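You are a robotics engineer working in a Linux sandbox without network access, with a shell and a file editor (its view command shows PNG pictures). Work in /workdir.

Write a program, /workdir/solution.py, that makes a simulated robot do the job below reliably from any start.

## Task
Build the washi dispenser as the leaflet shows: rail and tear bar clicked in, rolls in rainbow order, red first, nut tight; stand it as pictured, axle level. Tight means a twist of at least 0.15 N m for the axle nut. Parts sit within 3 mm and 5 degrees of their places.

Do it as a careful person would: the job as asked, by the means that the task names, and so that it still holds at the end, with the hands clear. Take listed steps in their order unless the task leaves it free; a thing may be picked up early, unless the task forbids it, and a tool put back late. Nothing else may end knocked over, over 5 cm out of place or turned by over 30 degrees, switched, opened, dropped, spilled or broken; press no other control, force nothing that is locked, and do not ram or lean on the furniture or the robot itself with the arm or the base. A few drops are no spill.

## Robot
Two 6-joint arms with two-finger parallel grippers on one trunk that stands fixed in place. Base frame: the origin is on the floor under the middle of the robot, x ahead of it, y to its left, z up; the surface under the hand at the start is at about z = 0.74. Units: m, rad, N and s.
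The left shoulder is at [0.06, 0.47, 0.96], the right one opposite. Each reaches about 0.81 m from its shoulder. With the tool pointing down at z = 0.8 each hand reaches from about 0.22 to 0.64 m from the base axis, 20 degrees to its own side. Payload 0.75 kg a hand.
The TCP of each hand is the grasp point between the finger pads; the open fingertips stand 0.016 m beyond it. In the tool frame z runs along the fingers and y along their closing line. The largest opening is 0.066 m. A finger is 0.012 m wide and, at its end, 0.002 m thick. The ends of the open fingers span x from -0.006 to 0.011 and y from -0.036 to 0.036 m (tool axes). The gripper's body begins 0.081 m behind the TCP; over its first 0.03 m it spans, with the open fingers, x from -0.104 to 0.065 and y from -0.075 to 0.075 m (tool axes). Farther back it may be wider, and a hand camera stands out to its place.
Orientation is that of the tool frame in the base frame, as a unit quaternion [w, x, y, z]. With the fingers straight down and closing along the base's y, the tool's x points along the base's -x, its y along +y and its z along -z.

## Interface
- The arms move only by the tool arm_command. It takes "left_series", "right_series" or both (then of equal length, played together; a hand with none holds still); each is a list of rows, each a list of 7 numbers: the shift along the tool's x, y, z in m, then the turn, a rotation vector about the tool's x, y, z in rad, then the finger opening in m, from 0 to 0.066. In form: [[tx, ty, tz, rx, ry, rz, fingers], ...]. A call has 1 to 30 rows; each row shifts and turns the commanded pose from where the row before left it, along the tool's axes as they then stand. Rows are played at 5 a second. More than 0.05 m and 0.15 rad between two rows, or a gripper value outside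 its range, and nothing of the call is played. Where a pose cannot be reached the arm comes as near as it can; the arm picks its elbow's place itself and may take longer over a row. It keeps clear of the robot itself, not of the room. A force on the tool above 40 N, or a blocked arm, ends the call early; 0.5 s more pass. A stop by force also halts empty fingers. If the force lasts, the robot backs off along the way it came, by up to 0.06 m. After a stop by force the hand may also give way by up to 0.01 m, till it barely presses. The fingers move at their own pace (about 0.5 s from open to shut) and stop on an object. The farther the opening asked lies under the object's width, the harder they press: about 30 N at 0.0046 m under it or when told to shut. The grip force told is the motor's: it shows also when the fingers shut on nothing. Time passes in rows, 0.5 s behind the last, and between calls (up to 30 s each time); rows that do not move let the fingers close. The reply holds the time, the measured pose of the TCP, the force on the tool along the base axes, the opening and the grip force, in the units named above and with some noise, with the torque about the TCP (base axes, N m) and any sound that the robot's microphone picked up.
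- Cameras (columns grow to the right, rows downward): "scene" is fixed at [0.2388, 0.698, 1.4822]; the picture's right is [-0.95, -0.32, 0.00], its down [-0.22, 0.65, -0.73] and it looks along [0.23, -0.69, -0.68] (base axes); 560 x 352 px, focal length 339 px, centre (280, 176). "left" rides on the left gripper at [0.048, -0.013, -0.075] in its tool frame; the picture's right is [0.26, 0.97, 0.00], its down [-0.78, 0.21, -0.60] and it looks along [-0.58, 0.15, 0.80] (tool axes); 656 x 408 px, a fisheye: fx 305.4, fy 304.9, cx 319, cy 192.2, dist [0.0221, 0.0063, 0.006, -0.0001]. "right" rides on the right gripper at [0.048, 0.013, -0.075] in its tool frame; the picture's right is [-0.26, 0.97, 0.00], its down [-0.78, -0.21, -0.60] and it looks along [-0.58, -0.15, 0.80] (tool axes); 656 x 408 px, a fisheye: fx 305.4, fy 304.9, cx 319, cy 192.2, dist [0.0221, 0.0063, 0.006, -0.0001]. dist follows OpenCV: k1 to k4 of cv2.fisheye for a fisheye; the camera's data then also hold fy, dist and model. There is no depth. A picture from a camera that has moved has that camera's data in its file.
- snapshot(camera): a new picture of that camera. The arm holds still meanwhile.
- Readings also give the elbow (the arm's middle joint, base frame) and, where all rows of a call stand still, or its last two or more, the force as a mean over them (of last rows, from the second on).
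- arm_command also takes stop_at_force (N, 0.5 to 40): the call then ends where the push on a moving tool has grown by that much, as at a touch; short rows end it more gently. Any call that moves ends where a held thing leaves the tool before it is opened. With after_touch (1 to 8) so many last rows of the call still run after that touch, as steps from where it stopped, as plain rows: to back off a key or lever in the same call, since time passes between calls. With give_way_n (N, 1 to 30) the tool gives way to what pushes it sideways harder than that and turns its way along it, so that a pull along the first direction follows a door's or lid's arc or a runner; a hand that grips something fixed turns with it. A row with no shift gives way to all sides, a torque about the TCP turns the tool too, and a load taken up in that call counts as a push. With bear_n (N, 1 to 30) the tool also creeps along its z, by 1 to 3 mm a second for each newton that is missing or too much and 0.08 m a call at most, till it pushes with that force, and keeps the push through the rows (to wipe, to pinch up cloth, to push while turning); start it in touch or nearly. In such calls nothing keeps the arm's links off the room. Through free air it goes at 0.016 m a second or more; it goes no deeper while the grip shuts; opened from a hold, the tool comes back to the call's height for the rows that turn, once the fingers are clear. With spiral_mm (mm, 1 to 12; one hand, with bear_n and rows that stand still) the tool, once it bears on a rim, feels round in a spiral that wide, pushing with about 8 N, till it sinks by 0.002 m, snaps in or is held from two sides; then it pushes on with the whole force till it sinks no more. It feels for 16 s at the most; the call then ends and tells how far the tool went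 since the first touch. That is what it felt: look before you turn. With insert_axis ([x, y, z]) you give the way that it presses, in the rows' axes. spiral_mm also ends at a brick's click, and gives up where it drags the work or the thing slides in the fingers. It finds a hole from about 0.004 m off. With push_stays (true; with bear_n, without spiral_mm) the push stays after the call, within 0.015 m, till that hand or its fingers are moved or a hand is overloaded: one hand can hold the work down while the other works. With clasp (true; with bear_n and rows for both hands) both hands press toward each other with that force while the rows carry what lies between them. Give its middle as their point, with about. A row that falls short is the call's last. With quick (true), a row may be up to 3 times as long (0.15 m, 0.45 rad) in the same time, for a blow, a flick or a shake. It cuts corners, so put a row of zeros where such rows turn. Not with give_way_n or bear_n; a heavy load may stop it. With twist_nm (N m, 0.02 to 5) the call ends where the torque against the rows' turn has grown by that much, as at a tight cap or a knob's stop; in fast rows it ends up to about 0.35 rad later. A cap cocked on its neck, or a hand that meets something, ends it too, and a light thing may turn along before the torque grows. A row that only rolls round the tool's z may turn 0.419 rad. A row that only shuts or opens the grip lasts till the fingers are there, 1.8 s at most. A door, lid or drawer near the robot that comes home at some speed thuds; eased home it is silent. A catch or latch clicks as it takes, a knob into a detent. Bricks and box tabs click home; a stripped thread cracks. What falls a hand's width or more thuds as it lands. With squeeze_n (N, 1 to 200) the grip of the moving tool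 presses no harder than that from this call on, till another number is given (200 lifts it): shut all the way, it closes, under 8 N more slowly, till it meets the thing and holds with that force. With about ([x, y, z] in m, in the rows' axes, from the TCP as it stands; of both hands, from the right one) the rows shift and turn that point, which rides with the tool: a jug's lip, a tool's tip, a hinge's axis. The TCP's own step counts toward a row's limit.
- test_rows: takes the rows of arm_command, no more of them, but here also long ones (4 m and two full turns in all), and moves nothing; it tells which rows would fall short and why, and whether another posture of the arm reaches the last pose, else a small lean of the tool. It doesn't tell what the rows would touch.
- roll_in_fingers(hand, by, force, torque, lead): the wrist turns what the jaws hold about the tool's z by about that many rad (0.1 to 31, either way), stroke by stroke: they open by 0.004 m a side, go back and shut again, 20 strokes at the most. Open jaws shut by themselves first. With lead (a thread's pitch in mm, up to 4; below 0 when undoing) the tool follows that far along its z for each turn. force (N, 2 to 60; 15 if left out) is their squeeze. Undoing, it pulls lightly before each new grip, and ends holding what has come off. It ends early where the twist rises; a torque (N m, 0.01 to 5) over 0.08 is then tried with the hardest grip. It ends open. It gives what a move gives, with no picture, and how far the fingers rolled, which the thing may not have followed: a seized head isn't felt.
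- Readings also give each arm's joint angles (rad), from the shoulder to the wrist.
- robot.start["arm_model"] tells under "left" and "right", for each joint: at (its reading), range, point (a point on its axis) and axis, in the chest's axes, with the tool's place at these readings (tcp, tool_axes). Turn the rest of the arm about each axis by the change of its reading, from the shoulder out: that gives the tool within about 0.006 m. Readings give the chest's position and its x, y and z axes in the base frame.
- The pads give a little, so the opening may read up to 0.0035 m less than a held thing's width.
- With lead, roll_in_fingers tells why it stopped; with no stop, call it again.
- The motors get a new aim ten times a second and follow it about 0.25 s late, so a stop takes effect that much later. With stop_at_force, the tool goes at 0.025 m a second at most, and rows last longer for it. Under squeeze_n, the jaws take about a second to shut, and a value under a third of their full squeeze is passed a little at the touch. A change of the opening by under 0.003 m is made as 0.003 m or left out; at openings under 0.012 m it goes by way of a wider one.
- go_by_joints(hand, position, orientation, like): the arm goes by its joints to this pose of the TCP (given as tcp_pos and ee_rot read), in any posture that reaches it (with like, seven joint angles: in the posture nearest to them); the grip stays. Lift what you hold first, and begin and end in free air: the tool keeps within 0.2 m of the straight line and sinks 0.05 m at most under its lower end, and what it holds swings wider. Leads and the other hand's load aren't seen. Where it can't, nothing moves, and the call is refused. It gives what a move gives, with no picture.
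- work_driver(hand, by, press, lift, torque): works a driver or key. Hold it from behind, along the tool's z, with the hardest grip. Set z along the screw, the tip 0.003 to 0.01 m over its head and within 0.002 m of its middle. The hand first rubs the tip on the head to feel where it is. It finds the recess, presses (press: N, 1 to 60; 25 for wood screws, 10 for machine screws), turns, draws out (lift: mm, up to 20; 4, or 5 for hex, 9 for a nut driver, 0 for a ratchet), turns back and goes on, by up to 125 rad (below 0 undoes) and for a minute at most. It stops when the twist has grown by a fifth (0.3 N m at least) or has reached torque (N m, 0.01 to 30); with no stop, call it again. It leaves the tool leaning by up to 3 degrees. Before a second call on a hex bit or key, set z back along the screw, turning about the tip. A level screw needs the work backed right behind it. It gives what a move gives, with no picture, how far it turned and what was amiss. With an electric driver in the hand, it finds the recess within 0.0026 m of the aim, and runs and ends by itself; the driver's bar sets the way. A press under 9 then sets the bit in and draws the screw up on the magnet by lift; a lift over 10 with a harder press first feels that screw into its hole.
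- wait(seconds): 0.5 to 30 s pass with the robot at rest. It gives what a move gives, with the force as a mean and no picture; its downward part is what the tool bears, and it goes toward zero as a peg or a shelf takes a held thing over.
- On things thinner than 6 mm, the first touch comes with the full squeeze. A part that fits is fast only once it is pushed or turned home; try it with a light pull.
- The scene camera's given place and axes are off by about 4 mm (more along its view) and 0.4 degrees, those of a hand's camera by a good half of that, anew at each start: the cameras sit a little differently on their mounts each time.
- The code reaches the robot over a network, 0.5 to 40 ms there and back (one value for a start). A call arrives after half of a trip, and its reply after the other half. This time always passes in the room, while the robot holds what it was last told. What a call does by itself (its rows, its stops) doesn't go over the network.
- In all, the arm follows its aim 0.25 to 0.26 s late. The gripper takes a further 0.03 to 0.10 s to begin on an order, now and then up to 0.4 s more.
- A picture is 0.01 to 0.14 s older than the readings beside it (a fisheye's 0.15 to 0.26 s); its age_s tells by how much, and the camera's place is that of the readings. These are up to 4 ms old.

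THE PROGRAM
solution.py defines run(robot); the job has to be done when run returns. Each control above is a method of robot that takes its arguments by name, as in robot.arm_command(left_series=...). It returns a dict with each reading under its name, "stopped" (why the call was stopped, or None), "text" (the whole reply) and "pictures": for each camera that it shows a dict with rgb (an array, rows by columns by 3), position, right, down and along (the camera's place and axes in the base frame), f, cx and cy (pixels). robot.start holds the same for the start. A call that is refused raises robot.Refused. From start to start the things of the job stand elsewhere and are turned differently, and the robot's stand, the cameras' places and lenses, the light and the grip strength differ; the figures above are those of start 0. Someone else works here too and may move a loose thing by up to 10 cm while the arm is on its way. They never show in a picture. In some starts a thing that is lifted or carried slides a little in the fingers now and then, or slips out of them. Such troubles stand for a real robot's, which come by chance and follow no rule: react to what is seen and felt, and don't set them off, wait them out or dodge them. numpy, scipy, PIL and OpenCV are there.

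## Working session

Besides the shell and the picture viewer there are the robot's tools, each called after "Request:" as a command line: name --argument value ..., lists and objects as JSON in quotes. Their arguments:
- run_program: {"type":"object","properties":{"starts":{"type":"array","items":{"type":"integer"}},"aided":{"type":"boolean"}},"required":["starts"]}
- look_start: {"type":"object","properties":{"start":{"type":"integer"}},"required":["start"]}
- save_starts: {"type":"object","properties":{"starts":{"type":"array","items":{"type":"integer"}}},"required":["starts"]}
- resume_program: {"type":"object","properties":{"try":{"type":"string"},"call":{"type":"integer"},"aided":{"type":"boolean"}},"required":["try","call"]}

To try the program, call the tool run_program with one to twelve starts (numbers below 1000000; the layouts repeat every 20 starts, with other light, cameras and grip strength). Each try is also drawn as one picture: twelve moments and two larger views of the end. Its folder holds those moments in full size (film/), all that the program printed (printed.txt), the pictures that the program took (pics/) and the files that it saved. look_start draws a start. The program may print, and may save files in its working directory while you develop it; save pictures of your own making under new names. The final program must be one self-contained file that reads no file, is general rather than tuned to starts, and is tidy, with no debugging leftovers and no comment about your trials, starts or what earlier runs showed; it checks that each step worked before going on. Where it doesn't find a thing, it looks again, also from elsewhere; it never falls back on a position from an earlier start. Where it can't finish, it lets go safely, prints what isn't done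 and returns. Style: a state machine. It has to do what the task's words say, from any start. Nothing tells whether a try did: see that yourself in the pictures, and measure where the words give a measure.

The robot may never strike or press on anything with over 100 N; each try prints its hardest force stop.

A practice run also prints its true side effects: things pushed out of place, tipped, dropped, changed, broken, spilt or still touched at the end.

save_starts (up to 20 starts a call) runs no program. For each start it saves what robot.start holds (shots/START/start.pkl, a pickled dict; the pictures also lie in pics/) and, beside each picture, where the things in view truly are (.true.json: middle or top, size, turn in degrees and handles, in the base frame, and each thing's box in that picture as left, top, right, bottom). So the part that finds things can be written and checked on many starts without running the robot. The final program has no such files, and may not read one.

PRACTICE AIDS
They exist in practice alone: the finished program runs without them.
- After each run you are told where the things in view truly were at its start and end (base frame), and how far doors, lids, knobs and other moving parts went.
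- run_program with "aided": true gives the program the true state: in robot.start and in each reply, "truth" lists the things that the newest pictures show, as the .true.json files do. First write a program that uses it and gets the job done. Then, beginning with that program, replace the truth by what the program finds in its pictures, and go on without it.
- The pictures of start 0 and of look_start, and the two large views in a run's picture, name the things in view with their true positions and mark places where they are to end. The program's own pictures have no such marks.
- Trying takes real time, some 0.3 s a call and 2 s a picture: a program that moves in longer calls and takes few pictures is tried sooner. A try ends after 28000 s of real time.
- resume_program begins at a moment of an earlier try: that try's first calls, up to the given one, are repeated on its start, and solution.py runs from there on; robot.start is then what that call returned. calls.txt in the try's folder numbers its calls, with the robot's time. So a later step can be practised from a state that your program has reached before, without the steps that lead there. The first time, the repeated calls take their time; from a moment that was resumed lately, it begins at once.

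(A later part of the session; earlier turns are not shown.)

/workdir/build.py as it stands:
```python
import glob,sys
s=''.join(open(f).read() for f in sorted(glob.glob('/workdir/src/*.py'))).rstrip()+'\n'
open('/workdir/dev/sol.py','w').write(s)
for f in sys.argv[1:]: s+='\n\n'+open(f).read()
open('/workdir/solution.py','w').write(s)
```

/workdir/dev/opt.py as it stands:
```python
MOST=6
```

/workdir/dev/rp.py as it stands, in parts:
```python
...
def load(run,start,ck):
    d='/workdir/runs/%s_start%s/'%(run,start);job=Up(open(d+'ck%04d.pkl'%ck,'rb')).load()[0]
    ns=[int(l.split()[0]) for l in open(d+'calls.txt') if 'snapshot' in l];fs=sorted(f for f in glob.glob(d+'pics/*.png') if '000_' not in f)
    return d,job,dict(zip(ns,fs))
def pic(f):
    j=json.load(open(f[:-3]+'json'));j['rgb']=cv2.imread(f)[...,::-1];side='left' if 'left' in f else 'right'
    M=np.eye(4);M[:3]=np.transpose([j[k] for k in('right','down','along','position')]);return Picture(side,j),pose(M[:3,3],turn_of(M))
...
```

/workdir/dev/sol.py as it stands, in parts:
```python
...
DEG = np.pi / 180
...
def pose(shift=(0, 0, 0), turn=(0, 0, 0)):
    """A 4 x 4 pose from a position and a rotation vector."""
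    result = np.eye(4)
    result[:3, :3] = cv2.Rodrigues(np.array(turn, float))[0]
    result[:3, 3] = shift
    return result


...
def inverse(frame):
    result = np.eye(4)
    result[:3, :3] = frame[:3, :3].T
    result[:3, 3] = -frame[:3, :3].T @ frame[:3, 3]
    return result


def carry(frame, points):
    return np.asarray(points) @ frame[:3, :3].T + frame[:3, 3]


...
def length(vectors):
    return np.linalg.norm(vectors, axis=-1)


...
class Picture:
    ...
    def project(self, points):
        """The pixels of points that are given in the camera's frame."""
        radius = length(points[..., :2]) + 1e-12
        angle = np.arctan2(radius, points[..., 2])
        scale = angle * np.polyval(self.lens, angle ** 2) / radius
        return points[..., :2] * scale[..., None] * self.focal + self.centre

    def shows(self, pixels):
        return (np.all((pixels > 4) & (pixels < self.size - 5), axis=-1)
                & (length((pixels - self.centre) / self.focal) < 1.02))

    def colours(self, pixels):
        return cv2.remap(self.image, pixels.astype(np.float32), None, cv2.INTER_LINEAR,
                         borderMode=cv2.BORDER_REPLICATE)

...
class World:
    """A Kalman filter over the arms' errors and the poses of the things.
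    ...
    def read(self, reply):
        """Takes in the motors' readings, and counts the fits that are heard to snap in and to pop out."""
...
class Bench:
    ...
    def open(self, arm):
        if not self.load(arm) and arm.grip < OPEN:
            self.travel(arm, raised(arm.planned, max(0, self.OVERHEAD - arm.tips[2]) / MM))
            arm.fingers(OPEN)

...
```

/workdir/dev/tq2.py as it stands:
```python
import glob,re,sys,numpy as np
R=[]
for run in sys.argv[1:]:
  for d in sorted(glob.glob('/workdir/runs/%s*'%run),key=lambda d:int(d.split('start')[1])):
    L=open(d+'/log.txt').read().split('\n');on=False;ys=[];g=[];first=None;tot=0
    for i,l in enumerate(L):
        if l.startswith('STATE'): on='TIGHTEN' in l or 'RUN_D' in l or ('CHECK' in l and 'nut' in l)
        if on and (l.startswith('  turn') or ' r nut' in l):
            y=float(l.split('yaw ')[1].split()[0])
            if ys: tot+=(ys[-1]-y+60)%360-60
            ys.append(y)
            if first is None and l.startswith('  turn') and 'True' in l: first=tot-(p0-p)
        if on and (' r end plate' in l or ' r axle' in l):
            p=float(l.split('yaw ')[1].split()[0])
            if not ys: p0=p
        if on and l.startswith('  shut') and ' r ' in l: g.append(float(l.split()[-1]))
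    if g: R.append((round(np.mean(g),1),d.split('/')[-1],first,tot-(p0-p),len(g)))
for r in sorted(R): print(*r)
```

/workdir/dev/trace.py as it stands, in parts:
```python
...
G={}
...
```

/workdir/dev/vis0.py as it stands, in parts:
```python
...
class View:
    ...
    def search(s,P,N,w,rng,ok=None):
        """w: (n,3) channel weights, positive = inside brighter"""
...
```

```bash
cd /workdir; python3 - <<'EOF'
import glob,re
o=[]
for d in sorted(glob.glob('runs/0[34]*')):
    try: L=open(d+'/log.txt').read()
    except: continue
    a=re.search(r'final axle .* yaw (\S+)',L);b=re.search(r'final tear bar .* yaw (\S+)',L)
    if a and b: o.append(round(float(b[1])-float(a[1])))
print(o)
EOF
```

```text
[-7, 0, 0, 0, 1, -90, 0, 0, -1, 0, 0, 0, 0, 0, 0, 0, 1, 1, 0, 0, 0, 0, 0, 0, 0, 0, 0, 0, 0, -42, -26, -2, -2, -2, -1, 0, -33, 2, -1, 0, -2, 1, 0, 2, -1, 0, -35, 0, 0, 0, 0, 0, 0, 0, 0, 0, 0, 0, 0, 0, 0, 0, 0, 0, 0, 0, 0, 0, 0]
```

```bash
cd /workdir
python3 build.py dev/trace.py dev/opt.py; ls runs/045_start41 | grep -v "^v0\|^ck"; ls runs/045_start41/film
```

```text
calls.txt
film
film.png
log.txt
motion.txt
pics
printed.txt
solution.py
00_0s.png
01_39s.png
02_82s.png
03_125s.png
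04_173s.png
05_248s.png
06_307s.png
07_427s.png
08_587s.png
09_726s.png
10_858s.png
11_996s.png
```

View /workdir/runs/045_start41/film.png

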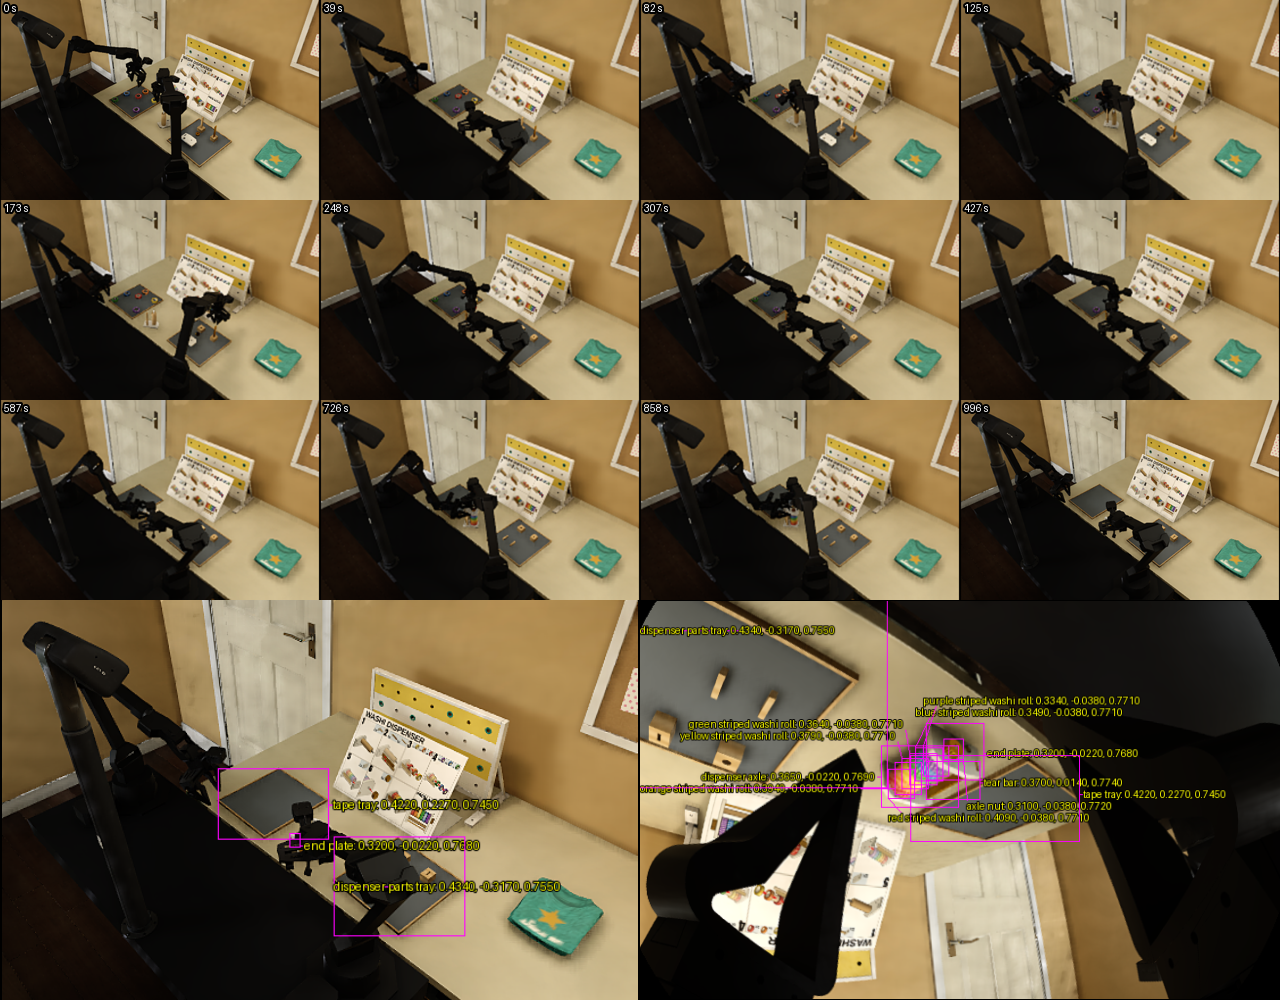

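```bash
cd /workdir/dev; cat > d13.py <<'EOF'
from rp import *
ims=[]
for st,c,yaw in((41,(.72,-.076,.873),-91),(56,(.63,.031,.873),-92),(47,(.679,.04,.873),-91),(33,(.729,-.081,.873),-89)):
    d,job,P=load('045',st,0);best=None
    Lf=pose(c,(yaw+90)*DEG*Z)@pose(turn=30*DEG*Y)
    u,v=np.meshgrid(np.linspace(.21,-.21,640),np.linspace(.16,-.16,488));G=carry(Lf,np.stack([0*u,u,v],2))
    for n,f in list(P.items())[::2]:
        p,M=pic(f);px=p.project(carry(inverse(M),G[::16,::16]));ok=p.shows(px)&(p.colours(px).mean(2)>50)
        sc=ok.mean()**4*length(px[0,0]-px[-1,-1])*length(px[0,0]-px[-1,0])
        if best is None or sc>best[0]: best=sc,f
    p,M=pic(best[1]);im=cv2.remap(cv2.imread(best[1]),p.project(carry(inverse(M),G)).astype(np.float32),None,cv2.INTER_CUBIC);ims.append(im)
cv2.imwrite('/workdir/view/a.png',np.vstack([np.hstack(ims[:2]),np.hstack(ims[2:])]))
EOF
cd ..; python3 build.py; cd dev; python3 d13.py; cd ..; python3 build.py dev/trace.py dev/opt.py
```

```text
(no output)
```

View /workdir/view/a.png

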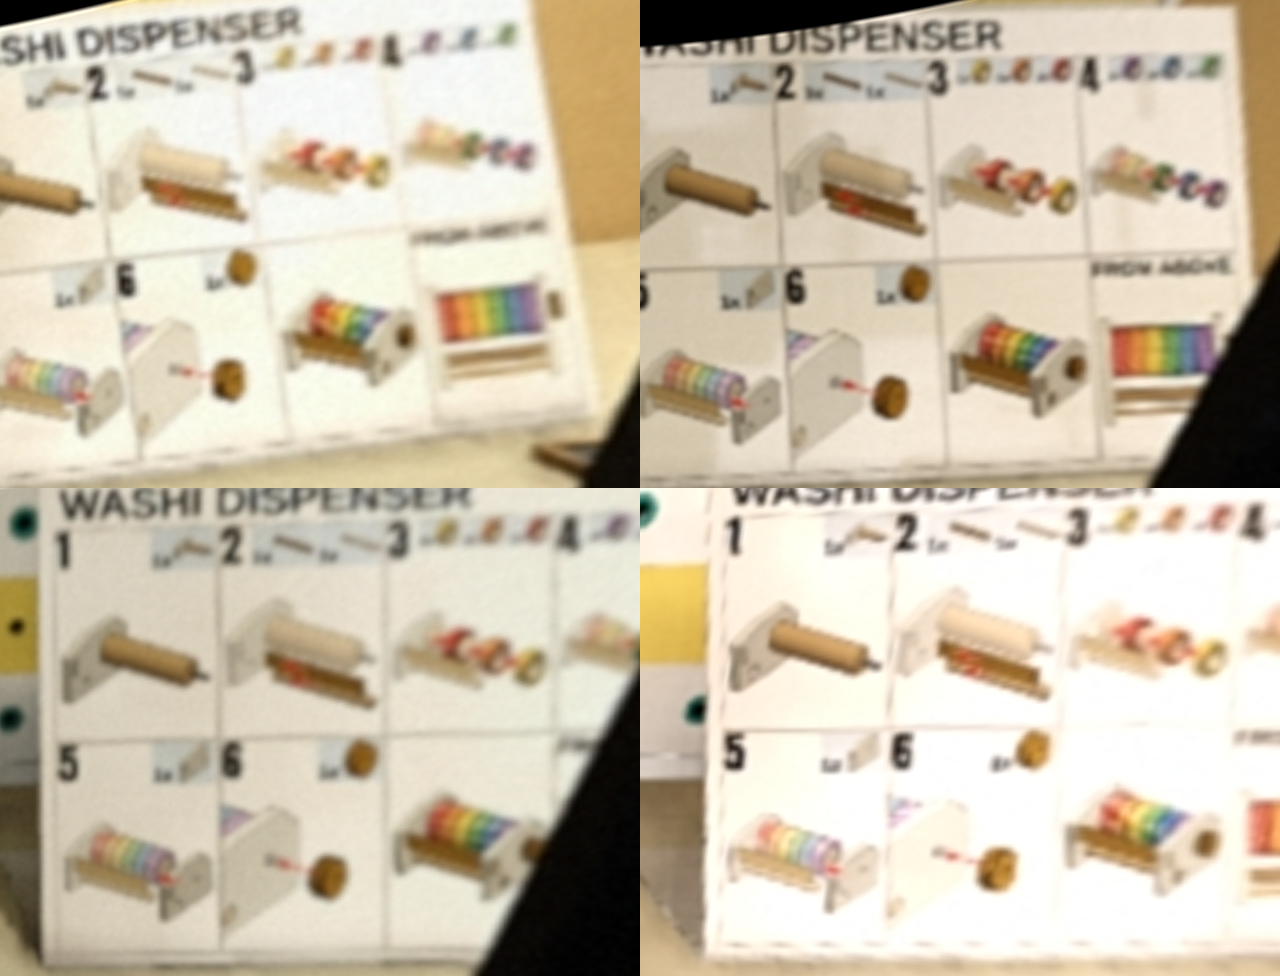

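Request:
run_program --starts '[40,43,45,46,48,49,50,51,52,53,54,55]' --aided true

```text
start 40: the program ran to its end; ended at 1074 s after 681 calls; force stops 0; side effects: none; picture: runs/046_start40/film.png
truly, at the start (base frame, m): dispenser axle middle [0.535, -0.073, 0.8], turned -170.0 degrees; red striped washi roll middle [0.493, 0.269, 0.753], turned 5.0 degrees; orange striped washi roll middle [0.427, 0.307, 0.753], turned -69.0 degrees; yellow striped washi roll middle [0.558, 0.22, 0.753], turned 90.0 degrees; green striped washi roll middle [0.618, 0.31, 0.753], turned 14.0 degrees; blue striped washi roll middle [0.481, 0.396, 0.753], turned -123.0 degrees; purple striped washi roll middle [0.427, 0.206, 0.753], turned 68.0 degrees; end plate middle [0.45, -0.227, 0.762], turned -90.0 degrees; tear bar middle [0.57, -0.311, 0.8], turned -90.0 degrees; foot rail middle [0.57, -0.213, 0.8], turned -90.0 degrees; axle nut middle [0.476, -0.334, 0.751], turned -134.0 degrees; dispenser parts tray middle [0.5, -0.263, 0.755], turned -90.0 degrees; tape tray middle [0.507, 0.298, 0.745], turned -90.0 degrees
truly, at the end (base frame, m): dispenser axle middle [0.428, -0.017, 0.769], turned -88.0 degrees; red striped washi roll middle [0.472, -0.031, 0.771], turned -89.0 degrees; orange striped washi roll middle [0.457, -0.032, 0.771], turned -88.0 degrees; yellow striped washi roll middle [0.442, -0.032, 0.771], turned 92.0 degrees; green striped washi roll middle [0.426, -0.033, 0.771], turned -88.0 degrees; blue striped washi roll middle [0.411, -0.033, 0.771], turned -88.0 degrees; purple striped washi roll middle [0.396, -0.034, 0.771], turned 92.0 degrees; end plate middle [0.383, -0.018, 0.768], turned -88.0 degrees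; tear bar middle [0.432, 0.019, 0.774], turned -88.0 degrees; foot rail middle [0.432, 0.005, 0.752], turned -88.0 degrees; axle nut middle [0.374, -0.034, 0.772], turned 91.0 degrees; dispenser parts tray middle [0.499, -0.262, 0.755], turned -90.0 degrees; tape tray middle [0.507, 0.298, 0.745], turned -90.0 degrees
The dispenser is built and stands with its axle level.

start 43: the program ran to its end; ended at 1044 s after 654 calls; force stops 0; side effects: none; picture: runs/046_start43/film.png
truly, at the start (base frame, m): dispenser axle middle [0.451, 0.061, 0.8], turned -21.0 degrees; red striped washi roll middle [0.451, 0.259, 0.753], turned 87.0 degrees; orange striped washi roll middle [0.351, 0.264, 0.753], turned 87.0 degrees; yellow striped washi roll middle [0.422, 0.176, 0.753], turned -154.0 degrees; green striped washi roll middle [0.382, 0.338, 0.753], turned 122.0 degrees; blue striped washi roll middle [0.454, 0.337, 0.753], turned 87.0 degrees; purple striped washi roll middle [0.285, 0.207, 0.753], turned -24.0 degrees; end plate middle [0.349, -0.169, 0.762], turned -97.0 degrees; tear bar middle [0.458, -0.268, 0.8], turned -97.0 degrees; foot rail middle [0.47, -0.17, 0.8], turned -97.0 degrees; axle nut middle [0.491, -0.288, 0.751], turned 72.0 degrees; dispenser parts tray middle [0.394, -0.211, 0.755], turned -97.0 degrees; tape tray middle [0.401, 0.261, 0.745], turned -93.0 degrees; dispenser leaflet middle [0.687, -0.023, 0.873], turned -93.0 degrees
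truly, at the end (base frame, m): dispenser axle middle [0.35, 0.0, 0.768], turned -91.0 degrees; red striped washi roll middle [0.394, -0.017, 0.771], turned 89.0 degrees; orange striped washi roll middle [0.378, -0.016, 0.771], turned 88.0 degrees; yellow striped washi roll middle [0.363, -0.016, 0.771], turned 92.0 degrees; green striped washi roll middle [0.348, -0.016, 0.771], turned 88.0 degrees; blue striped washi roll middle [0.333, -0.016, 0.771], turned 88.0 degrees; purple striped washi roll middle [0.318, -0.015, 0.771], turned -91.0 degrees; end plate middle [0.305, 0.001, 0.768], turned -91.0 degrees; tear bar middle [0.355, 0.036, 0.774], turned -91.0 degrees; foot rail middle [0.355, 0.022, 0.752], turned -91.0 degrees; axle nut middle [0.295, -0.015, 0.772], turned 89.0 degrees; dispenser parts tray middle [0.393, -0.211, 0.755], turned -97.0 degrees; tape tray middle [0.401, 0.261, 0.745], turned -93.0 degrees
The dispenser is built and stands with its axle level.

start 45: the program ran to its end; ended at 1039 s after 659 calls; force stops 0; side effects: none; picture: runs/046_start45/film.png
truly, at the start (base frame, m): dispenser axle middle [0.535, -0.079, 0.8], turned 83.0 degrees; red striped washi roll middle [0.582, 0.119, 0.753], turned 9.0 degrees; orange striped washi roll middle [0.495, 0.154, 0.753], turned -92.0 degrees; yellow striped washi roll middle [0.489, 0.069, 0.753], turned 132.0 degrees; green striped washi roll middle [0.418, 0.116, 0.753], turned -179.0 degrees; blue striped washi roll middle [0.565, 0.222, 0.753], turned 69.0 degrees; purple striped washi roll middle [0.358, 0.108, 0.753], turned 101.0 degrees; end plate middle [0.448, -0.258, 0.762], turned -99.0 degrees; tear bar middle [0.553, -0.361, 0.8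], turned -99.0 degrees; foot rail middle [0.569, -0.263, 0.8], turned -99.0 degrees; axle nut middle [0.519, -0.32, 0.751], turned 7.0 degrees; dispenser parts tray middle [0.492, -0.302, 0.755], turned -99.0 degrees; tape tray middle [0.468, 0.149, 0.745], turned -86.0 degrees
truly, at the end (base frame, m): dispenser axle middle [0.422, -0.056, 0.769], turned -91.0 degrees; red striped washi roll middle [0.465, -0.073, 0.771], turned -91.0 degrees; orange striped washi roll middle [0.45, -0.073, 0.771], turned -91.0 degrees; yellow striped washi roll middle [0.435, -0.072, 0.771], turned 89.0 degrees; green striped washi roll middle [0.42, -0.072, 0.771], turned 89.0 degrees; blue striped washi roll middle [0.405, -0.072, 0.771], turned -90.0 degrees; purple striped washi roll middle [0.39, -0.072, 0.771], turned 89.0 degrees; end plate middle [0.377, -0.055, 0.768], turned -91.0 degrees; tear bar middle [0.427, -0.02, 0.774], turned -91.0 degrees; foot rail middle [0.426, -0.034, 0.752], turned -91.0 degrees; axle nut middle [0.367, -0.071, 0.772], turned -91.0 degrees; tape tray middle [0.468, 0.149, 0.745], turned -86.0 degrees; dispenser parts tray middle [0.492, -0.301, 0.755], turned -99.0 degrees
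The dispenser is built and stands with its axle level.

start 46: the program ran to its end; ended at 1045 s after 671 calls; force stops 0; side effects: none; picture: runs/046_start46/film.png
truly, at the start (base frame, m): dispenser axle middle [0.404, 0.048, 0.8], turned 22.0 degrees; red striped washi roll middle [0.45, 0.263, 0.753], turned 85.0 degrees; orange striped washi roll middle [0.366, 0.284, 0.753], turned -108.0 degrees; yellow striped washi roll middle [0.48, 0.194, 0.753], turned -24.0 degrees; green striped washi roll middle [0.357, 0.348, 0.753], turned 85.0 degrees; blue striped washi roll middle [0.513, 0.351, 0.753], turned 100.0 degrees; purple striped washi roll middle [0.289, 0.195, 0.753], turned -139.0 degrees; end plate middle [0.325, -0.273, 0.762], turned -91.0 degrees; tear bar middle [0.443, -0.362, 0.8], turned -91.0 degrees; foot rail middle [0.445, -0.261, 0.8], turned -91.0 degrees; axle nut middle [0.305, -0.196, 0.751], turned -148.0 degrees; tape tray middle [0.4, 0.267, 0.745], turned -95.0 degrees; dispenser parts tray middle [0.374, -0.31, 0.755], turned -91.0 degrees; dispenser leaflet middle [0.681, -0.022, 0.873], turned -95.0 degrees
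truly, at the end (base frame, m): dispenser axle middle [0.348, -0.013, 0.768], turned -89.0 degrees; red striped washi roll middle [0.393, -0.027, 0.77], turned 91.0 degrees; orange striped washi roll middle [0.378, -0.028, 0.77], turned -89.0 degrees; yellow striped washi roll middle [0.363, -0.028, 0.77], turned -88.0 degrees; green striped washi roll middle [0.348, -0.029, 0.771], turned 91.0 degrees; blue striped washi roll middle [0.333, -0.029, 0.771], turned 91.0 degrees; purple striped washi roll middle [0.318, -0.029, 0.771], turned 95.0 degrees; end plate middle [0.303, -0.014, 0.768], turned -89.0 degrees; tear bar middle [0.352, 0.024, 0.774], turned -89.0 degrees; foot rail middle [0.352, 0.01, 0.752], turned -89.0 degrees; axle nut middle [0.294, -0.03, 0.772], turned 90.0 degrees; dispenser parts tray middle [0.373, -0.31, 0.755], turned -91.0 degrees; tape tray middle [0.4, 0.267, 0.745], turned -95.0 degrees
The dispenser is built and stands with its axle level.

start 48: the program ran to its end; ended at 1075 s after 666 calls; force stops 0; side effects: none; picture: runs/046_start48/film.png
truly, at the start (base frame, m): dispenser axle middle [0.411, 0.012, 0.8], turned 88.0 degrees; red striped washi roll middle [0.527, 0.273, 0.753], turned 31.0 degrees; orange striped washi roll middle [0.333, 0.3, 0.753], turned -123.0 degrees; yellow striped washi roll middle [0.513, 0.192, 0.753], turned 74.0 degrees; green striped washi roll middle [0.423, 0.357, 0.753], turned 3.0 degrees; blue striped washi roll middle [0.495, 0.357, 0.753], turned 129.0 degrees; purple striped washi roll middle [0.389, 0.174, 0.753], turned 97.0 degrees; end plate middle [0.393, -0.232, 0.762], turned -96.0 degrees; tear bar middle [0.504, -0.328, 0.8], turned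 -96.0 degrees; foot rail middle [0.513, -0.229, 0.8], turned -96.0 degrees; axle nut middle [0.461, -0.17, 0.751], turned 65.0 degrees; tape tray middle [0.429, 0.258, 0.745], turned -83.0 degrees; dispenser parts tray middle [0.439, -0.272, 0.755], turned -96.0 degrees; dispenser leaflet middle [0.709, 0.031, 0.873], turned -89.0 degrees
truly, at the end (base frame, m): dispenser axle middle [0.366, -0.02, 0.769], turned -89.0 degrees; red striped washi roll middle [0.409, -0.035, 0.771], turned -90.0 degrees; orange striped washi roll middle [0.394, -0.035, 0.771], turned -89.0 degrees; yellow striped washi roll middle [0.379, -0.036, 0.771], turned 91.0 degrees; green striped washi roll middle [0.364, -0.035, 0.771], turned -90.0 degrees; blue striped washi roll middle [0.349, -0.036, 0.771], turned 91.0 degrees; purple striped washi roll middle [0.334, -0.036, 0.771], turned 91.0 degrees; end plate middle [0.321, -0.02, 0.768], turned -89.0 degrees; tear bar middle [0.37, 0.016, 0.774], turned -89.0 degrees; foot rail middle [0.37, 0.002, 0.752], turned -89.0 degrees; axle nut middle [0.311, -0.036, 0.772], turned -89.0 degrees; tape tray middle [0.429, 0.258, 0.745], turned -83.0 degrees; dispenser parts tray middle [0.438, -0.272, 0.755], turned -96.0 degrees
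The dispenser is built and stands with its axle level.

start 49: the program ran to its end; ended at 1041 s after 661 calls; force stops 0; side effects: none; picture: runs/046_start49/film.png
truly, at the start (base frame, m): dispenser axle middle [0.351, -0.016, 0.8], turned -74.0 degrees; red striped washi roll middle [0.274, 0.258, 0.753], turned 99.0 degrees; orange striped washi roll middle [0.297, 0.327, 0.753], turned -164.0 degrees; yellow striped washi roll middle [0.516, 0.387, 0.753], turned 67.0 degrees; green striped washi roll middle [0.379, 0.35, 0.753], turned -156.0 degrees; blue striped washi roll middle [0.436, 0.429, 0.753], turned 35.0 degrees; purple striped washi roll middle [0.37, 0.246, 0.753], turned -8.0 degrees; end plate middle [0.352, -0.192, 0.762], turned -97.0 degrees; tear bar middle [0.461, -0.291, 0.8], turned -97.0 degrees; foot rail middle [0.472, -0.192, 0.8], turned -97.0 degrees; axle nut middle [0.511, -0.214, 0.751], turned -116.0 degrees; dispenser parts tray middle [0.397, -0.234, 0.755], turned -97.0 degrees; tape tray middle [0.396, 0.332, 0.745], turned -97.0 degrees; dispenser leaflet middle [0.695, 0.085, 0.873], turned -98.0 degrees
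truly, at the end (base frame, m): dispenser axle middle [0.35, -0.013, 0.769], turned -90.0 degrees; red striped washi roll middle [0.393, -0.029, 0.771], turned 90.0 degrees; orange striped washi roll middle [0.378, -0.03, 0.771], turned 89.0 degrees; yellow striped washi roll middle [0.363, -0.029, 0.771], turned 91.0 degrees; green striped washi roll middle [0.348, -0.029, 0.771], turned 90.0 degrees; blue striped washi roll middle [0.333, -0.029, 0.771], turned 90.0 degrees; purple striped washi roll middle [0.318, -0.029, 0.771], turned -90.0 degrees; end plate middle [0.305, -0.013, 0.768], turned -90.0 degrees; tear bar middle [0.355, 0.023, 0.774], turned -90.0 degrees; foot rail middle [0.354, 0.008, 0.752], turned -90.0 degrees; axle nut middle [0.295, -0.029, 0.772], turned 89.0 degrees; dispenser parts tray middle [0.397, -0.234, 0.755], turned -97.0 degrees; tape tray middle [0.396, 0.332, 0.745], turned -97.0 degrees
The dispenser is built and stands with its axle level.

start 50: the program ran to its end; ended at 1005 s after 635 calls; force stops 0; side effects: none; picture: runs/046_start50/film.png
truly, at the start (base frame, m): dispenser axle middle [0.414, -0.024, 0.8], turned -27.0 degrees; red striped washi roll middle [0.407, 0.298, 0.753], turned 164.0 degrees; orange striped washi roll middle [0.378, 0.384, 0.753], turned -82.0 degrees; yellow striped washi roll middle [0.509, 0.297, 0.753], turned 165.0 degrees; green striped washi roll middle [0.301, 0.397, 0.753], turned 107.0 degrees; blue striped washi roll middle [0.445, 0.383, 0.753], turned 90.0 degrees; purple striped washi roll middle [0.344, 0.206, 0.753], turned 10.0 degrees; end plate middle [0.356, -0.223, 0.762], turned -91.0 degrees; tear bar middle [0.474, -0.309,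 0.8], turned -91.0 degrees; foot rail middle [0.476, -0.211, 0.8], turned -91.0 degrees; axle nut middle [0.294, -0.211, 0.751], turned 91.0 degrees; tape tray middle [0.395, 0.305, 0.745], turned -90.0 degrees; dispenser parts tray middle [0.405, -0.259, 0.755], turned -91.0 degrees; dispenser leaflet middle [0.698, 0.035, 0.873], turned -91.0 degrees
truly, at the end (base frame, m): dispenser axle middle [0.349, -0.016, 0.769], turned -90.0 degrees; red striped washi roll middle [0.393, -0.032, 0.771], turned 91.0 degrees; orange striped washi roll middle [0.378, -0.032, 0.771], turned -90.0 degrees; yellow striped washi roll middle [0.363, -0.032, 0.771], turned 90.0 degrees; green striped washi roll middle [0.348, -0.032, 0.771], turned 90.0 degrees; blue striped washi roll middle [0.333, -0.033, 0.771], turned 90.0 degrees; purple striped washi roll middle [0.318, -0.033, 0.771], turned -88.0 degrees; end plate middle [0.304, -0.017, 0.768], turned -90.0 degrees; tear bar middle [0.353, 0.02, 0.774], turned -90.0 degrees; foot rail middle [0.353, 0.005, 0.752], turned -90.0 degrees; axle nut middle [0.294, -0.033, 0.772], turned -88.0 degrees; dispenser parts tray middle [0.404, -0.259, 0.755], turned -91.0 degrees; tape tray middle [0.395, 0.305, 0.745], turned -90.0 degrees
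The dispenser is built and stands with its axle level.

start 51: the program ran to its end; ended at 1022 s after 649 calls; force stops 0; side effects: none; picture: runs/046_start51/film.png
truly, at the start (base frame, m): dispenser axle middle [0.547, -0.035, 0.8], turned -37.0 degrees; red striped washi roll middle [0.374, 0.234, 0.753], turned 29.0 degrees; orange striped washi roll middle [0.472, 0.331, 0.753], turned -10.0 degrees; yellow striped washi roll middle [0.589, 0.408, 0.753], turned 80.0 degrees; green striped washi roll middle [0.4, 0.352, 0.753], turned -50.0 degrees; blue striped washi roll middle [0.498, 0.436, 0.753], turned 22.0 degrees; purple striped washi roll middle [0.47, 0.237, 0.753], turned -156.0 degrees; end plate middle [0.444, -0.244, 0.762], turned -95.0 degrees; tear bar middle [0.557, -0.338, 0.8], turned -95.0 degrees; foot rail middle [0.565, -0.24, 0.8], turned -95.0 degrees; axle nut middle [0.517, -0.281, 0.751], turned 145.0 degrees; tape tray middle [0.483, 0.335, 0.745], turned -91.0 degrees; dispenser parts tray middle [0.491, -0.284, 0.755], turned -95.0 degrees
truly, at the end (base frame, m): dispenser axle middle [0.42, -0.015, 0.769], turned -89.0 degrees; red striped washi roll middle [0.463, -0.03, 0.771], turned 91.0 degrees; orange striped washi roll middle [0.447, -0.031, 0.771], turned -89.0 degrees; yellow striped washi roll middle [0.432, -0.031, 0.771], turned 94.0 degrees; green striped washi roll middle [0.417, -0.031, 0.771], turned -88.0 degrees; blue striped washi roll middle [0.402, -0.031, 0.771], turned -89.0 degrees; purple striped washi roll middle [0.387, -0.032, 0.771], turned -87.0 degrees; end plate middle [0.375, -0.016, 0.768], turned -89.0 degrees; tear bar middle [0.423, 0.021, 0.774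], turned -89.0 degrees; foot rail middle [0.424, 0.006, 0.752], turned -89.0 degrees; axle nut middle [0.365, -0.032, 0.772], turned 91.0 degrees; dispenser parts tray middle [0.491, -0.283, 0.755], turned -95.0 degrees; tape tray middle [0.483, 0.335, 0.745], turned -91.0 degrees
The dispenser is built and stands with its axle level.

start 52: the program ran to its end; ended at 995 s after 609 calls; force stops 0; side effects: none; picture: runs/046_start52/film.png
truly, at the start (base frame, m): dispenser axle middle [0.347, -0.034, 0.8], turned -53.0 degrees; red striped washi roll middle [0.495, 0.255, 0.753], turned 90.0 degrees; orange striped washi roll middle [0.395, 0.255, 0.753], turned 90.0 degrees; yellow striped washi roll middle [0.506, 0.162, 0.753], turned 159.0 degrees; green striped washi roll middle [0.387, 0.354, 0.753], turned -97.0 degrees; blue striped washi roll middle [0.519, 0.348, 0.753], turned 110.0 degrees; purple striped washi roll middle [0.348, 0.19, 0.753], turned -39.0 degrees; end plate middle [0.403, -0.285, 0.762], turned -95.0 degrees; tear bar middle [0.515, -0.38, 0.8], turned -95.0 degrees; foot rail middle [0.523, -0.282, 0.8], turned -95.0 degrees; axle nut middle [0.473, -0.394, 0.751], turned 28.0 degrees; tape tray middle [0.445, 0.255, 0.745], turned -90.0 degrees; dispenser parts tray middle [0.449, -0.326, 0.755], turned -95.0 degrees
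truly, at the end (base frame, m): dispenser axle middle [0.379, -0.019, 0.768], turned -91.0 degrees; red striped washi roll middle [0.422, -0.035, 0.771], turned 89.0 degrees; orange striped washi roll middle [0.407, -0.035, 0.771], turned 90.0 degrees; yellow striped washi roll middle [0.392, -0.035, 0.771], turned 90.0 degrees; green striped washi roll middle [0.377, -0.035, 0.771], turned -90.0 degrees; blue striped washi roll middle [0.362, -0.034, 0.771], turned 90.0 degrees; purple striped washi roll middle [0.347, -0.034, 0.771], turned -90.0 degrees; end plate middle [0.334, -0.018, 0.768], turned -91.0 degrees; tear bar middle [0.383, 0.017, 0.774], turned -91.0 degrees; foot rail middle [0.383, 0.003, 0.752], turned -91.0 degrees; axle nut middle [0.324, -0.034, 0.772], turned -90.0 degrees; tape tray middle [0.445, 0.255, 0.745], turned -90.0 degrees; dispenser parts tray middle [0.449, -0.325, 0.755], turned -95.0 degrees
The dispenser is built and stands with its axle level.

start 53: the program ran to its end; ended at 1150 s after 764 calls; force stops 0; side effects: none; picture: runs/046_start53/film.png
truly, at the start (base frame, m): dispenser axle middle [0.342, -0.051, 0.8], turned -35.0 degrees; red striped washi roll middle [0.529, 0.199, 0.753], turned -175.0 degrees; orange striped washi roll middle [0.315, 0.161, 0.753], turned 168.0 degrees; yellow striped washi roll middle [0.531, 0.119, 0.753], turned -53.0 degrees; green striped washi roll middle [0.34, 0.265, 0.753], turned 59.0 degrees; blue striped washi roll middle [0.434, 0.316, 0.753], turned -22.0 degrees; purple striped washi roll middle [0.394, 0.152, 0.753], turned 155.0 degrees; end plate middle [0.389, -0.232, 0.762], turned -91.0 degrees; tear bar middle [0.507, -0.32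, 0.8], turned -91.0 degrees; foot rail middle [0.51, -0.221, 0.8], turned -91.0 degrees; axle nut middle [0.498, -0.283, 0.751], turned -132.0 degrees; tape tray middle [0.433, 0.223, 0.745], turned -96.0 degrees; dispenser parts tray middle [0.438, -0.269, 0.755], turned -91.0 degrees
truly, at the end (base frame, m): dispenser axle middle [0.366, -0.016, 0.769], turned -89.0 degrees; red striped washi roll middle [0.41, -0.032, 0.771], turned 90.0 degrees; orange striped washi roll middle [0.395, -0.032, 0.771], turned 91.0 degrees; yellow striped washi roll middle [0.38, -0.032, 0.771], turned -89.0 degrees; green striped washi roll middle [0.365, -0.032, 0.771], turned 92.0 degrees; blue striped washi roll middle [0.35, -0.033, 0.771], turned -90.0 degrees; purple striped washi roll middle [0.335, -0.033, 0.771], turned 91.0 degrees; end plate middle [0.321, -0.017, 0.768], turned -89.0 degrees; tear bar middle [0.37, 0.02, 0.774], turned -89.0 degrees; foot rail middle [0.37, 0.005, 0.752], turned -89.0 degrees; axle nut middle [0.311, -0.033, 0.772], turned 91.0 degrees; tape tray middle [0.433, 0.223, 0.745], turned -96.0 degrees; dispenser parts tray middle [0.436, -0.268, 0.755], turned -92.0 degrees
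The dispenser is built and stands with its axle level.

start 54: the program ran to its end; ended at 1012 s after 647 calls; force stops 0; side effects: none; picture: runs/046_start54/film.png
truly, at the start (base frame, m): dispenser axle middle [0.512, -0.033, 0.8], turned -49.0 degrees; red striped washi roll middle [0.449, 0.282, 0.753], turned 59.0 degrees; orange striped washi roll middle [0.523, 0.271, 0.753], turned 81.0 degrees; yellow striped washi roll middle [0.52, 0.19, 0.753], turned -160.0 degrees; green striped washi roll middle [0.39, 0.372, 0.753], turned 82.0 degrees; blue striped washi roll middle [0.521, 0.344, 0.753], turned 159.0 degrees; purple striped washi roll middle [0.378, 0.306, 0.753], turned 0.0 degrees; end plate middle [0.391, -0.23, 0.762], turned -97.0 degrees; tear bar middle [0.499, -0.332, 0.8], turned -97.0 degrees; foot rail middle [0.512, -0.232, 0.8], turned -97.0 degrees; axle nut middle [0.328, -0.155, 0.751], turned -155.0 degrees; dispenser parts tray middle [0.436, -0.272, 0.755], turned -97.0 degrees; tape tray middle [0.429, 0.288, 0.745], turned -98.0 degrees
truly, at the end (base frame, m): dispenser axle middle [0.365, -0.015, 0.769], turned -89.0 degrees; red striped washi roll middle [0.409, -0.029, 0.771], turned 91.0 degrees; orange striped washi roll middle [0.394, -0.03, 0.771], turned 91.0 degrees; yellow striped washi roll middle [0.379, -0.03, 0.771], turned 91.0 degrees; green striped washi roll middle [0.364, -0.031, 0.771], turned 92.0 degrees; blue striped washi roll middle [0.349, -0.031, 0.771], turned 91.0 degrees; purple striped washi roll middle [0.333, -0.031, 0.771], turned -88.0 degrees; end plate middle [0.321, -0.015, 0.768], turned -89.0 degrees; tear bar middle [0.369, 0.022, 0.774],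 turned -89.0 degrees; foot rail middle [0.37, 0.007, 0.752], turned -89.0 degrees; axle nut middle [0.311, -0.032, 0.772], turned -89.0 degrees; dispenser parts tray middle [0.436, -0.272, 0.755], turned -97.0 degrees; tape tray middle [0.429, 0.288, 0.745], turned -98.0 degrees
The dispenser is built and stands with its axle level.

start 55: the program ran to its end; ended at 973 s after 632 calls; force stops 0; side effects: none; picture: runs/046_start55/film.png
truly, at the start (base frame, m): dispenser axle middle [0.402, 0.009, 0.8], turned 21.0 degrees; red striped washi roll middle [0.522, 0.299, 0.753], turned -96.0 degrees; orange striped washi roll middle [0.409, 0.244, 0.753], turned -154.0 degrees; yellow striped washi roll middle [0.503, 0.171, 0.753], turned 113.0 degrees; green striped washi roll middle [0.31, 0.347, 0.753], turned -103.0 degrees; blue striped washi roll middle [0.441, 0.338, 0.753], turned -85.0 degrees; purple striped washi roll middle [0.325, 0.168, 0.753], turned -174.0 degrees; end plate middle [0.379, -0.242, 0.762], turned -83.0 degrees; tear bar middle [0.508, -0.313, 0.8], turned -83.0 degrees; foot rail middle [0.497, -0.214, 0.8], turned -83.0 degrees; axle nut middle [0.467, -0.227, 0.751], turned -177.0 degrees; dispenser parts tray middle [0.433, -0.272, 0.755], turned -83.0 degrees; tape tray middle [0.424, 0.257, 0.745], turned -84.0 degrees; dispenser leaflet middle [0.734, 0.022, 0.873], turned -90.0 degrees
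truly, at the end (base frame, m): dispenser axle middle [0.362, -0.016, 0.769], turned -89.0 degrees; red striped washi roll middle [0.406, -0.032, 0.771], turned -89.0 degrees; orange striped washi roll middle [0.391, -0.032, 0.771], turned 91.0 degrees; yellow striped washi roll middle [0.376, -0.032, 0.771], turned 91.0 degrees; green striped washi roll middle [0.361, -0.032, 0.771], turned -89.0 degrees; blue striped washi roll middle [0.346, -0.033, 0.771], turned -89.0 degrees; purple striped washi roll middle [0.331, -0.033, 0.771], turned 91.0 degrees; end plate middle [0.317, -0.017, 0.768], turned -89.0 degrees; tear bar middle [0.366, 0.02, 0.774], turned -89.0 degrees; foot rail middle [0.366, 0.005, 0.752], turned -89.0 degrees; axle nut middle [0.307, -0.033, 0.772], turned 91.0 degrees; tape tray middle [0.424, 0.257, 0.745], turned -84.0 degrees; dispenser parts tray middle [0.432, -0.272, 0.755], turned -83.0 degrees
The dispenser is built and stands with its axle level.
```

```bash
cd /workdir; rm -rf old/src_046; cp -r src old/src_046; python3 dev/sum.py 046; python3 dev/tq2.py 046 2>&1 | tail -13; df -h . | tail -1
```

```text
== 046_start40 pecks fo2 te3 re1 or1 ye1 gr1 bl1 pu1 en6 nu1 clicks 0 snaps 2 turns ...........T27 T18 T26 ..
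    END #681 [] setbacks 0 clock 1074 real 2052
== 046_start43 pecks fo4 te3 re1 or1 ye1 gr1 bl1 pu1 en3 nu1 clicks 1 snaps 2 turns ...........T77 T21 .T42 ..
    END #654 [] setbacks 0 clock 1044 real 2125
== 046_start45 pecks fo3 te3 re1 or1 ye1 gr1 bl1 pu1 en2 nu1 clicks 1 snaps 2 turns ...........T45 T17 T33 ..
    END #659 [] setbacks 0 clock 1039 real 1966
== 046_start46 pecks fo3 te3 re1 or1 ye1 gr1 bl1 pu1 en2 nu1 clicks 0 snaps 2 turns ...........T28 T6 T22 ..
   FETCH ['nut'] #428 TEXT ['stopped in row 5 (right hand): the held thing left the tool']
   FETCH ['nut'] SETBACK #428 the right hand was stopped: stopped in row 5 (righ ['[0.304, -0.196] yaw -151.0 tilt 0 z [0.746, 0.757]'] @ check < send < follow < move < fetch < on_fetch
   FIT ['nut'] #449 TEXT ['stopped in row 4 (right hand): the held thing left the tool']
   FIT ['nut'] SETBACK #449 the right hand was stopped: stopped in row 4 (righ ['[0.306, -0.196] yaw -167.0 tilt 0 z [0.746, 0.757]'] @ check < send < follow < move < travel < travel < thread < on_fit
   CHECK ['nut'] SETBACK #458 the nut is not in its place [] @ on_check
    END #671 [] setbacks 3 clock 1045 real 2007
== 046_start48 pecks fo2 te2 re1 or1 ye2 gr1 bl1 pu1 en2 nu3 clicks 0 snaps 2 turns ...........T36 T9 T10 ..
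    END #666 [] setbacks 0 clock 1075 real 2038
== 046_start49 pecks fo2 te6 re1 or1 ye1 gr1 bl1 pu1 en2 nu1 clicks 0 snaps 2 turns ...........T46 T15 T31 ..
    END #661 [] setbacks 0 clock 1041 real 2047
== 046_start50 pecks fo4 te2 re1 or1 ye1 gr1 bl1 pu1 en2 nu1 clicks 0 snaps 2 turns ...........T52 T18 T25 ..
    END #635 [] setbacks 0 clock 1005 real 1986
== 046_start51 pecks fo2 te2 re1 or1 ye1 gr1 bl1 pu1 en2 nu5 clicks 0 snaps 2 turns ...........T59 T15 T28 ..
    END #649 [] setbacks 0 clock 1022 real 1989
== 046_start52 pecks fo2 te2 re1 or1 ye1 gr1 bl1 pu1 en2 nu1 clicks 0 snaps 2 turns ...........T22 T44 T12 ..
   FETCH ['nut'] TRUTH moved #388 nut [0.473, -0.394, 0.751] 28.0 -> [0.413, -0.357] yaw 36.0 tilt 0 z [0.746, 0.757]
    END #609 [] setbacks 0 clock 994 real 1957
== 046_start53 pecks fo10 te2 re1 or1 ye1 gr1 bl1 pu1 en2 nu1 clicks 0 snaps 2 turns ...........T37 T17 T5 ..
   PLACE_BASE ['foot rail'] #45 TEXT ['stopped in row 5 (right hand): the held thing left the tool']
   PLACE_BASE ['foot rail'] SETBACK #45 the right hand was stopped: stopped in row 5 (righ ['[0.342, -0.05] yaw -37.0 tilt 0 z [0.741, 0.862]'] @ check < send < follow < move < fetch < shift < on_place_base
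   LAY_DOWN [] #729 TEXT ['stopped in row 8 (right hand): the held thing left the tool']
   LAY_DOWN [] SETBACK #729 the right hand was stopped: stopped in row 8 (righ [] @ check < send < follow < move < on_lay_down
   INSPECT [] SETBACK #740 the axle is not level [] @ on_inspect
    END #764 [] setbacks 3 clock 1150 real 2158
== 046_start54 pecks fo2 te4 re1 or1 ye1 gr1 bl1 pu1 en2 nu1 clicks 1 snaps 2 turns ...........T59 T2 T8 ..
    END #647 [] setbacks 0 clock 1012 real 1981
== 046_start55 pecks fo6 te2 re1 or1 ye1 gr1 bl1 pu1 en2 nu1 clicks 0 snaps 2 turns ...........T50 T10 T10 ..
   FIT ['nut'] TRUTH moved #451 axle [0.33, -0.019, 0.8] -52.0 -> [0.327, -0.022] yaw -53.0 tilt 0 z [0.74, 0.861]
    END #632 [] setbacks 0 clock 973 real 1952
21.9 046_start40 2215.0 2265.0 16
22.9 046_start50 2241.0 2273.0 16
23.0 046_start43 2233.0 2260.0 17
24.0 046_start45 2212.0 2255.0 16
25.0 046_start54 2232.0 2262.0 16
28.0 046_start48 2227.0 2280.0 16
31.0 046_start46 2221.0 2302.0 16
32.9 046_start53 2221.0 2288.0 16
32.9 046_start55 2232.0 2301.0 16
33.0 046_start49 2237.0 2301.0 16
33.0 046_start51 2240.0 2286.0 16
33.0 046_start52 2213.0 2296.0 16
/dev/vda        252G  9.4G   72G  12% /
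```

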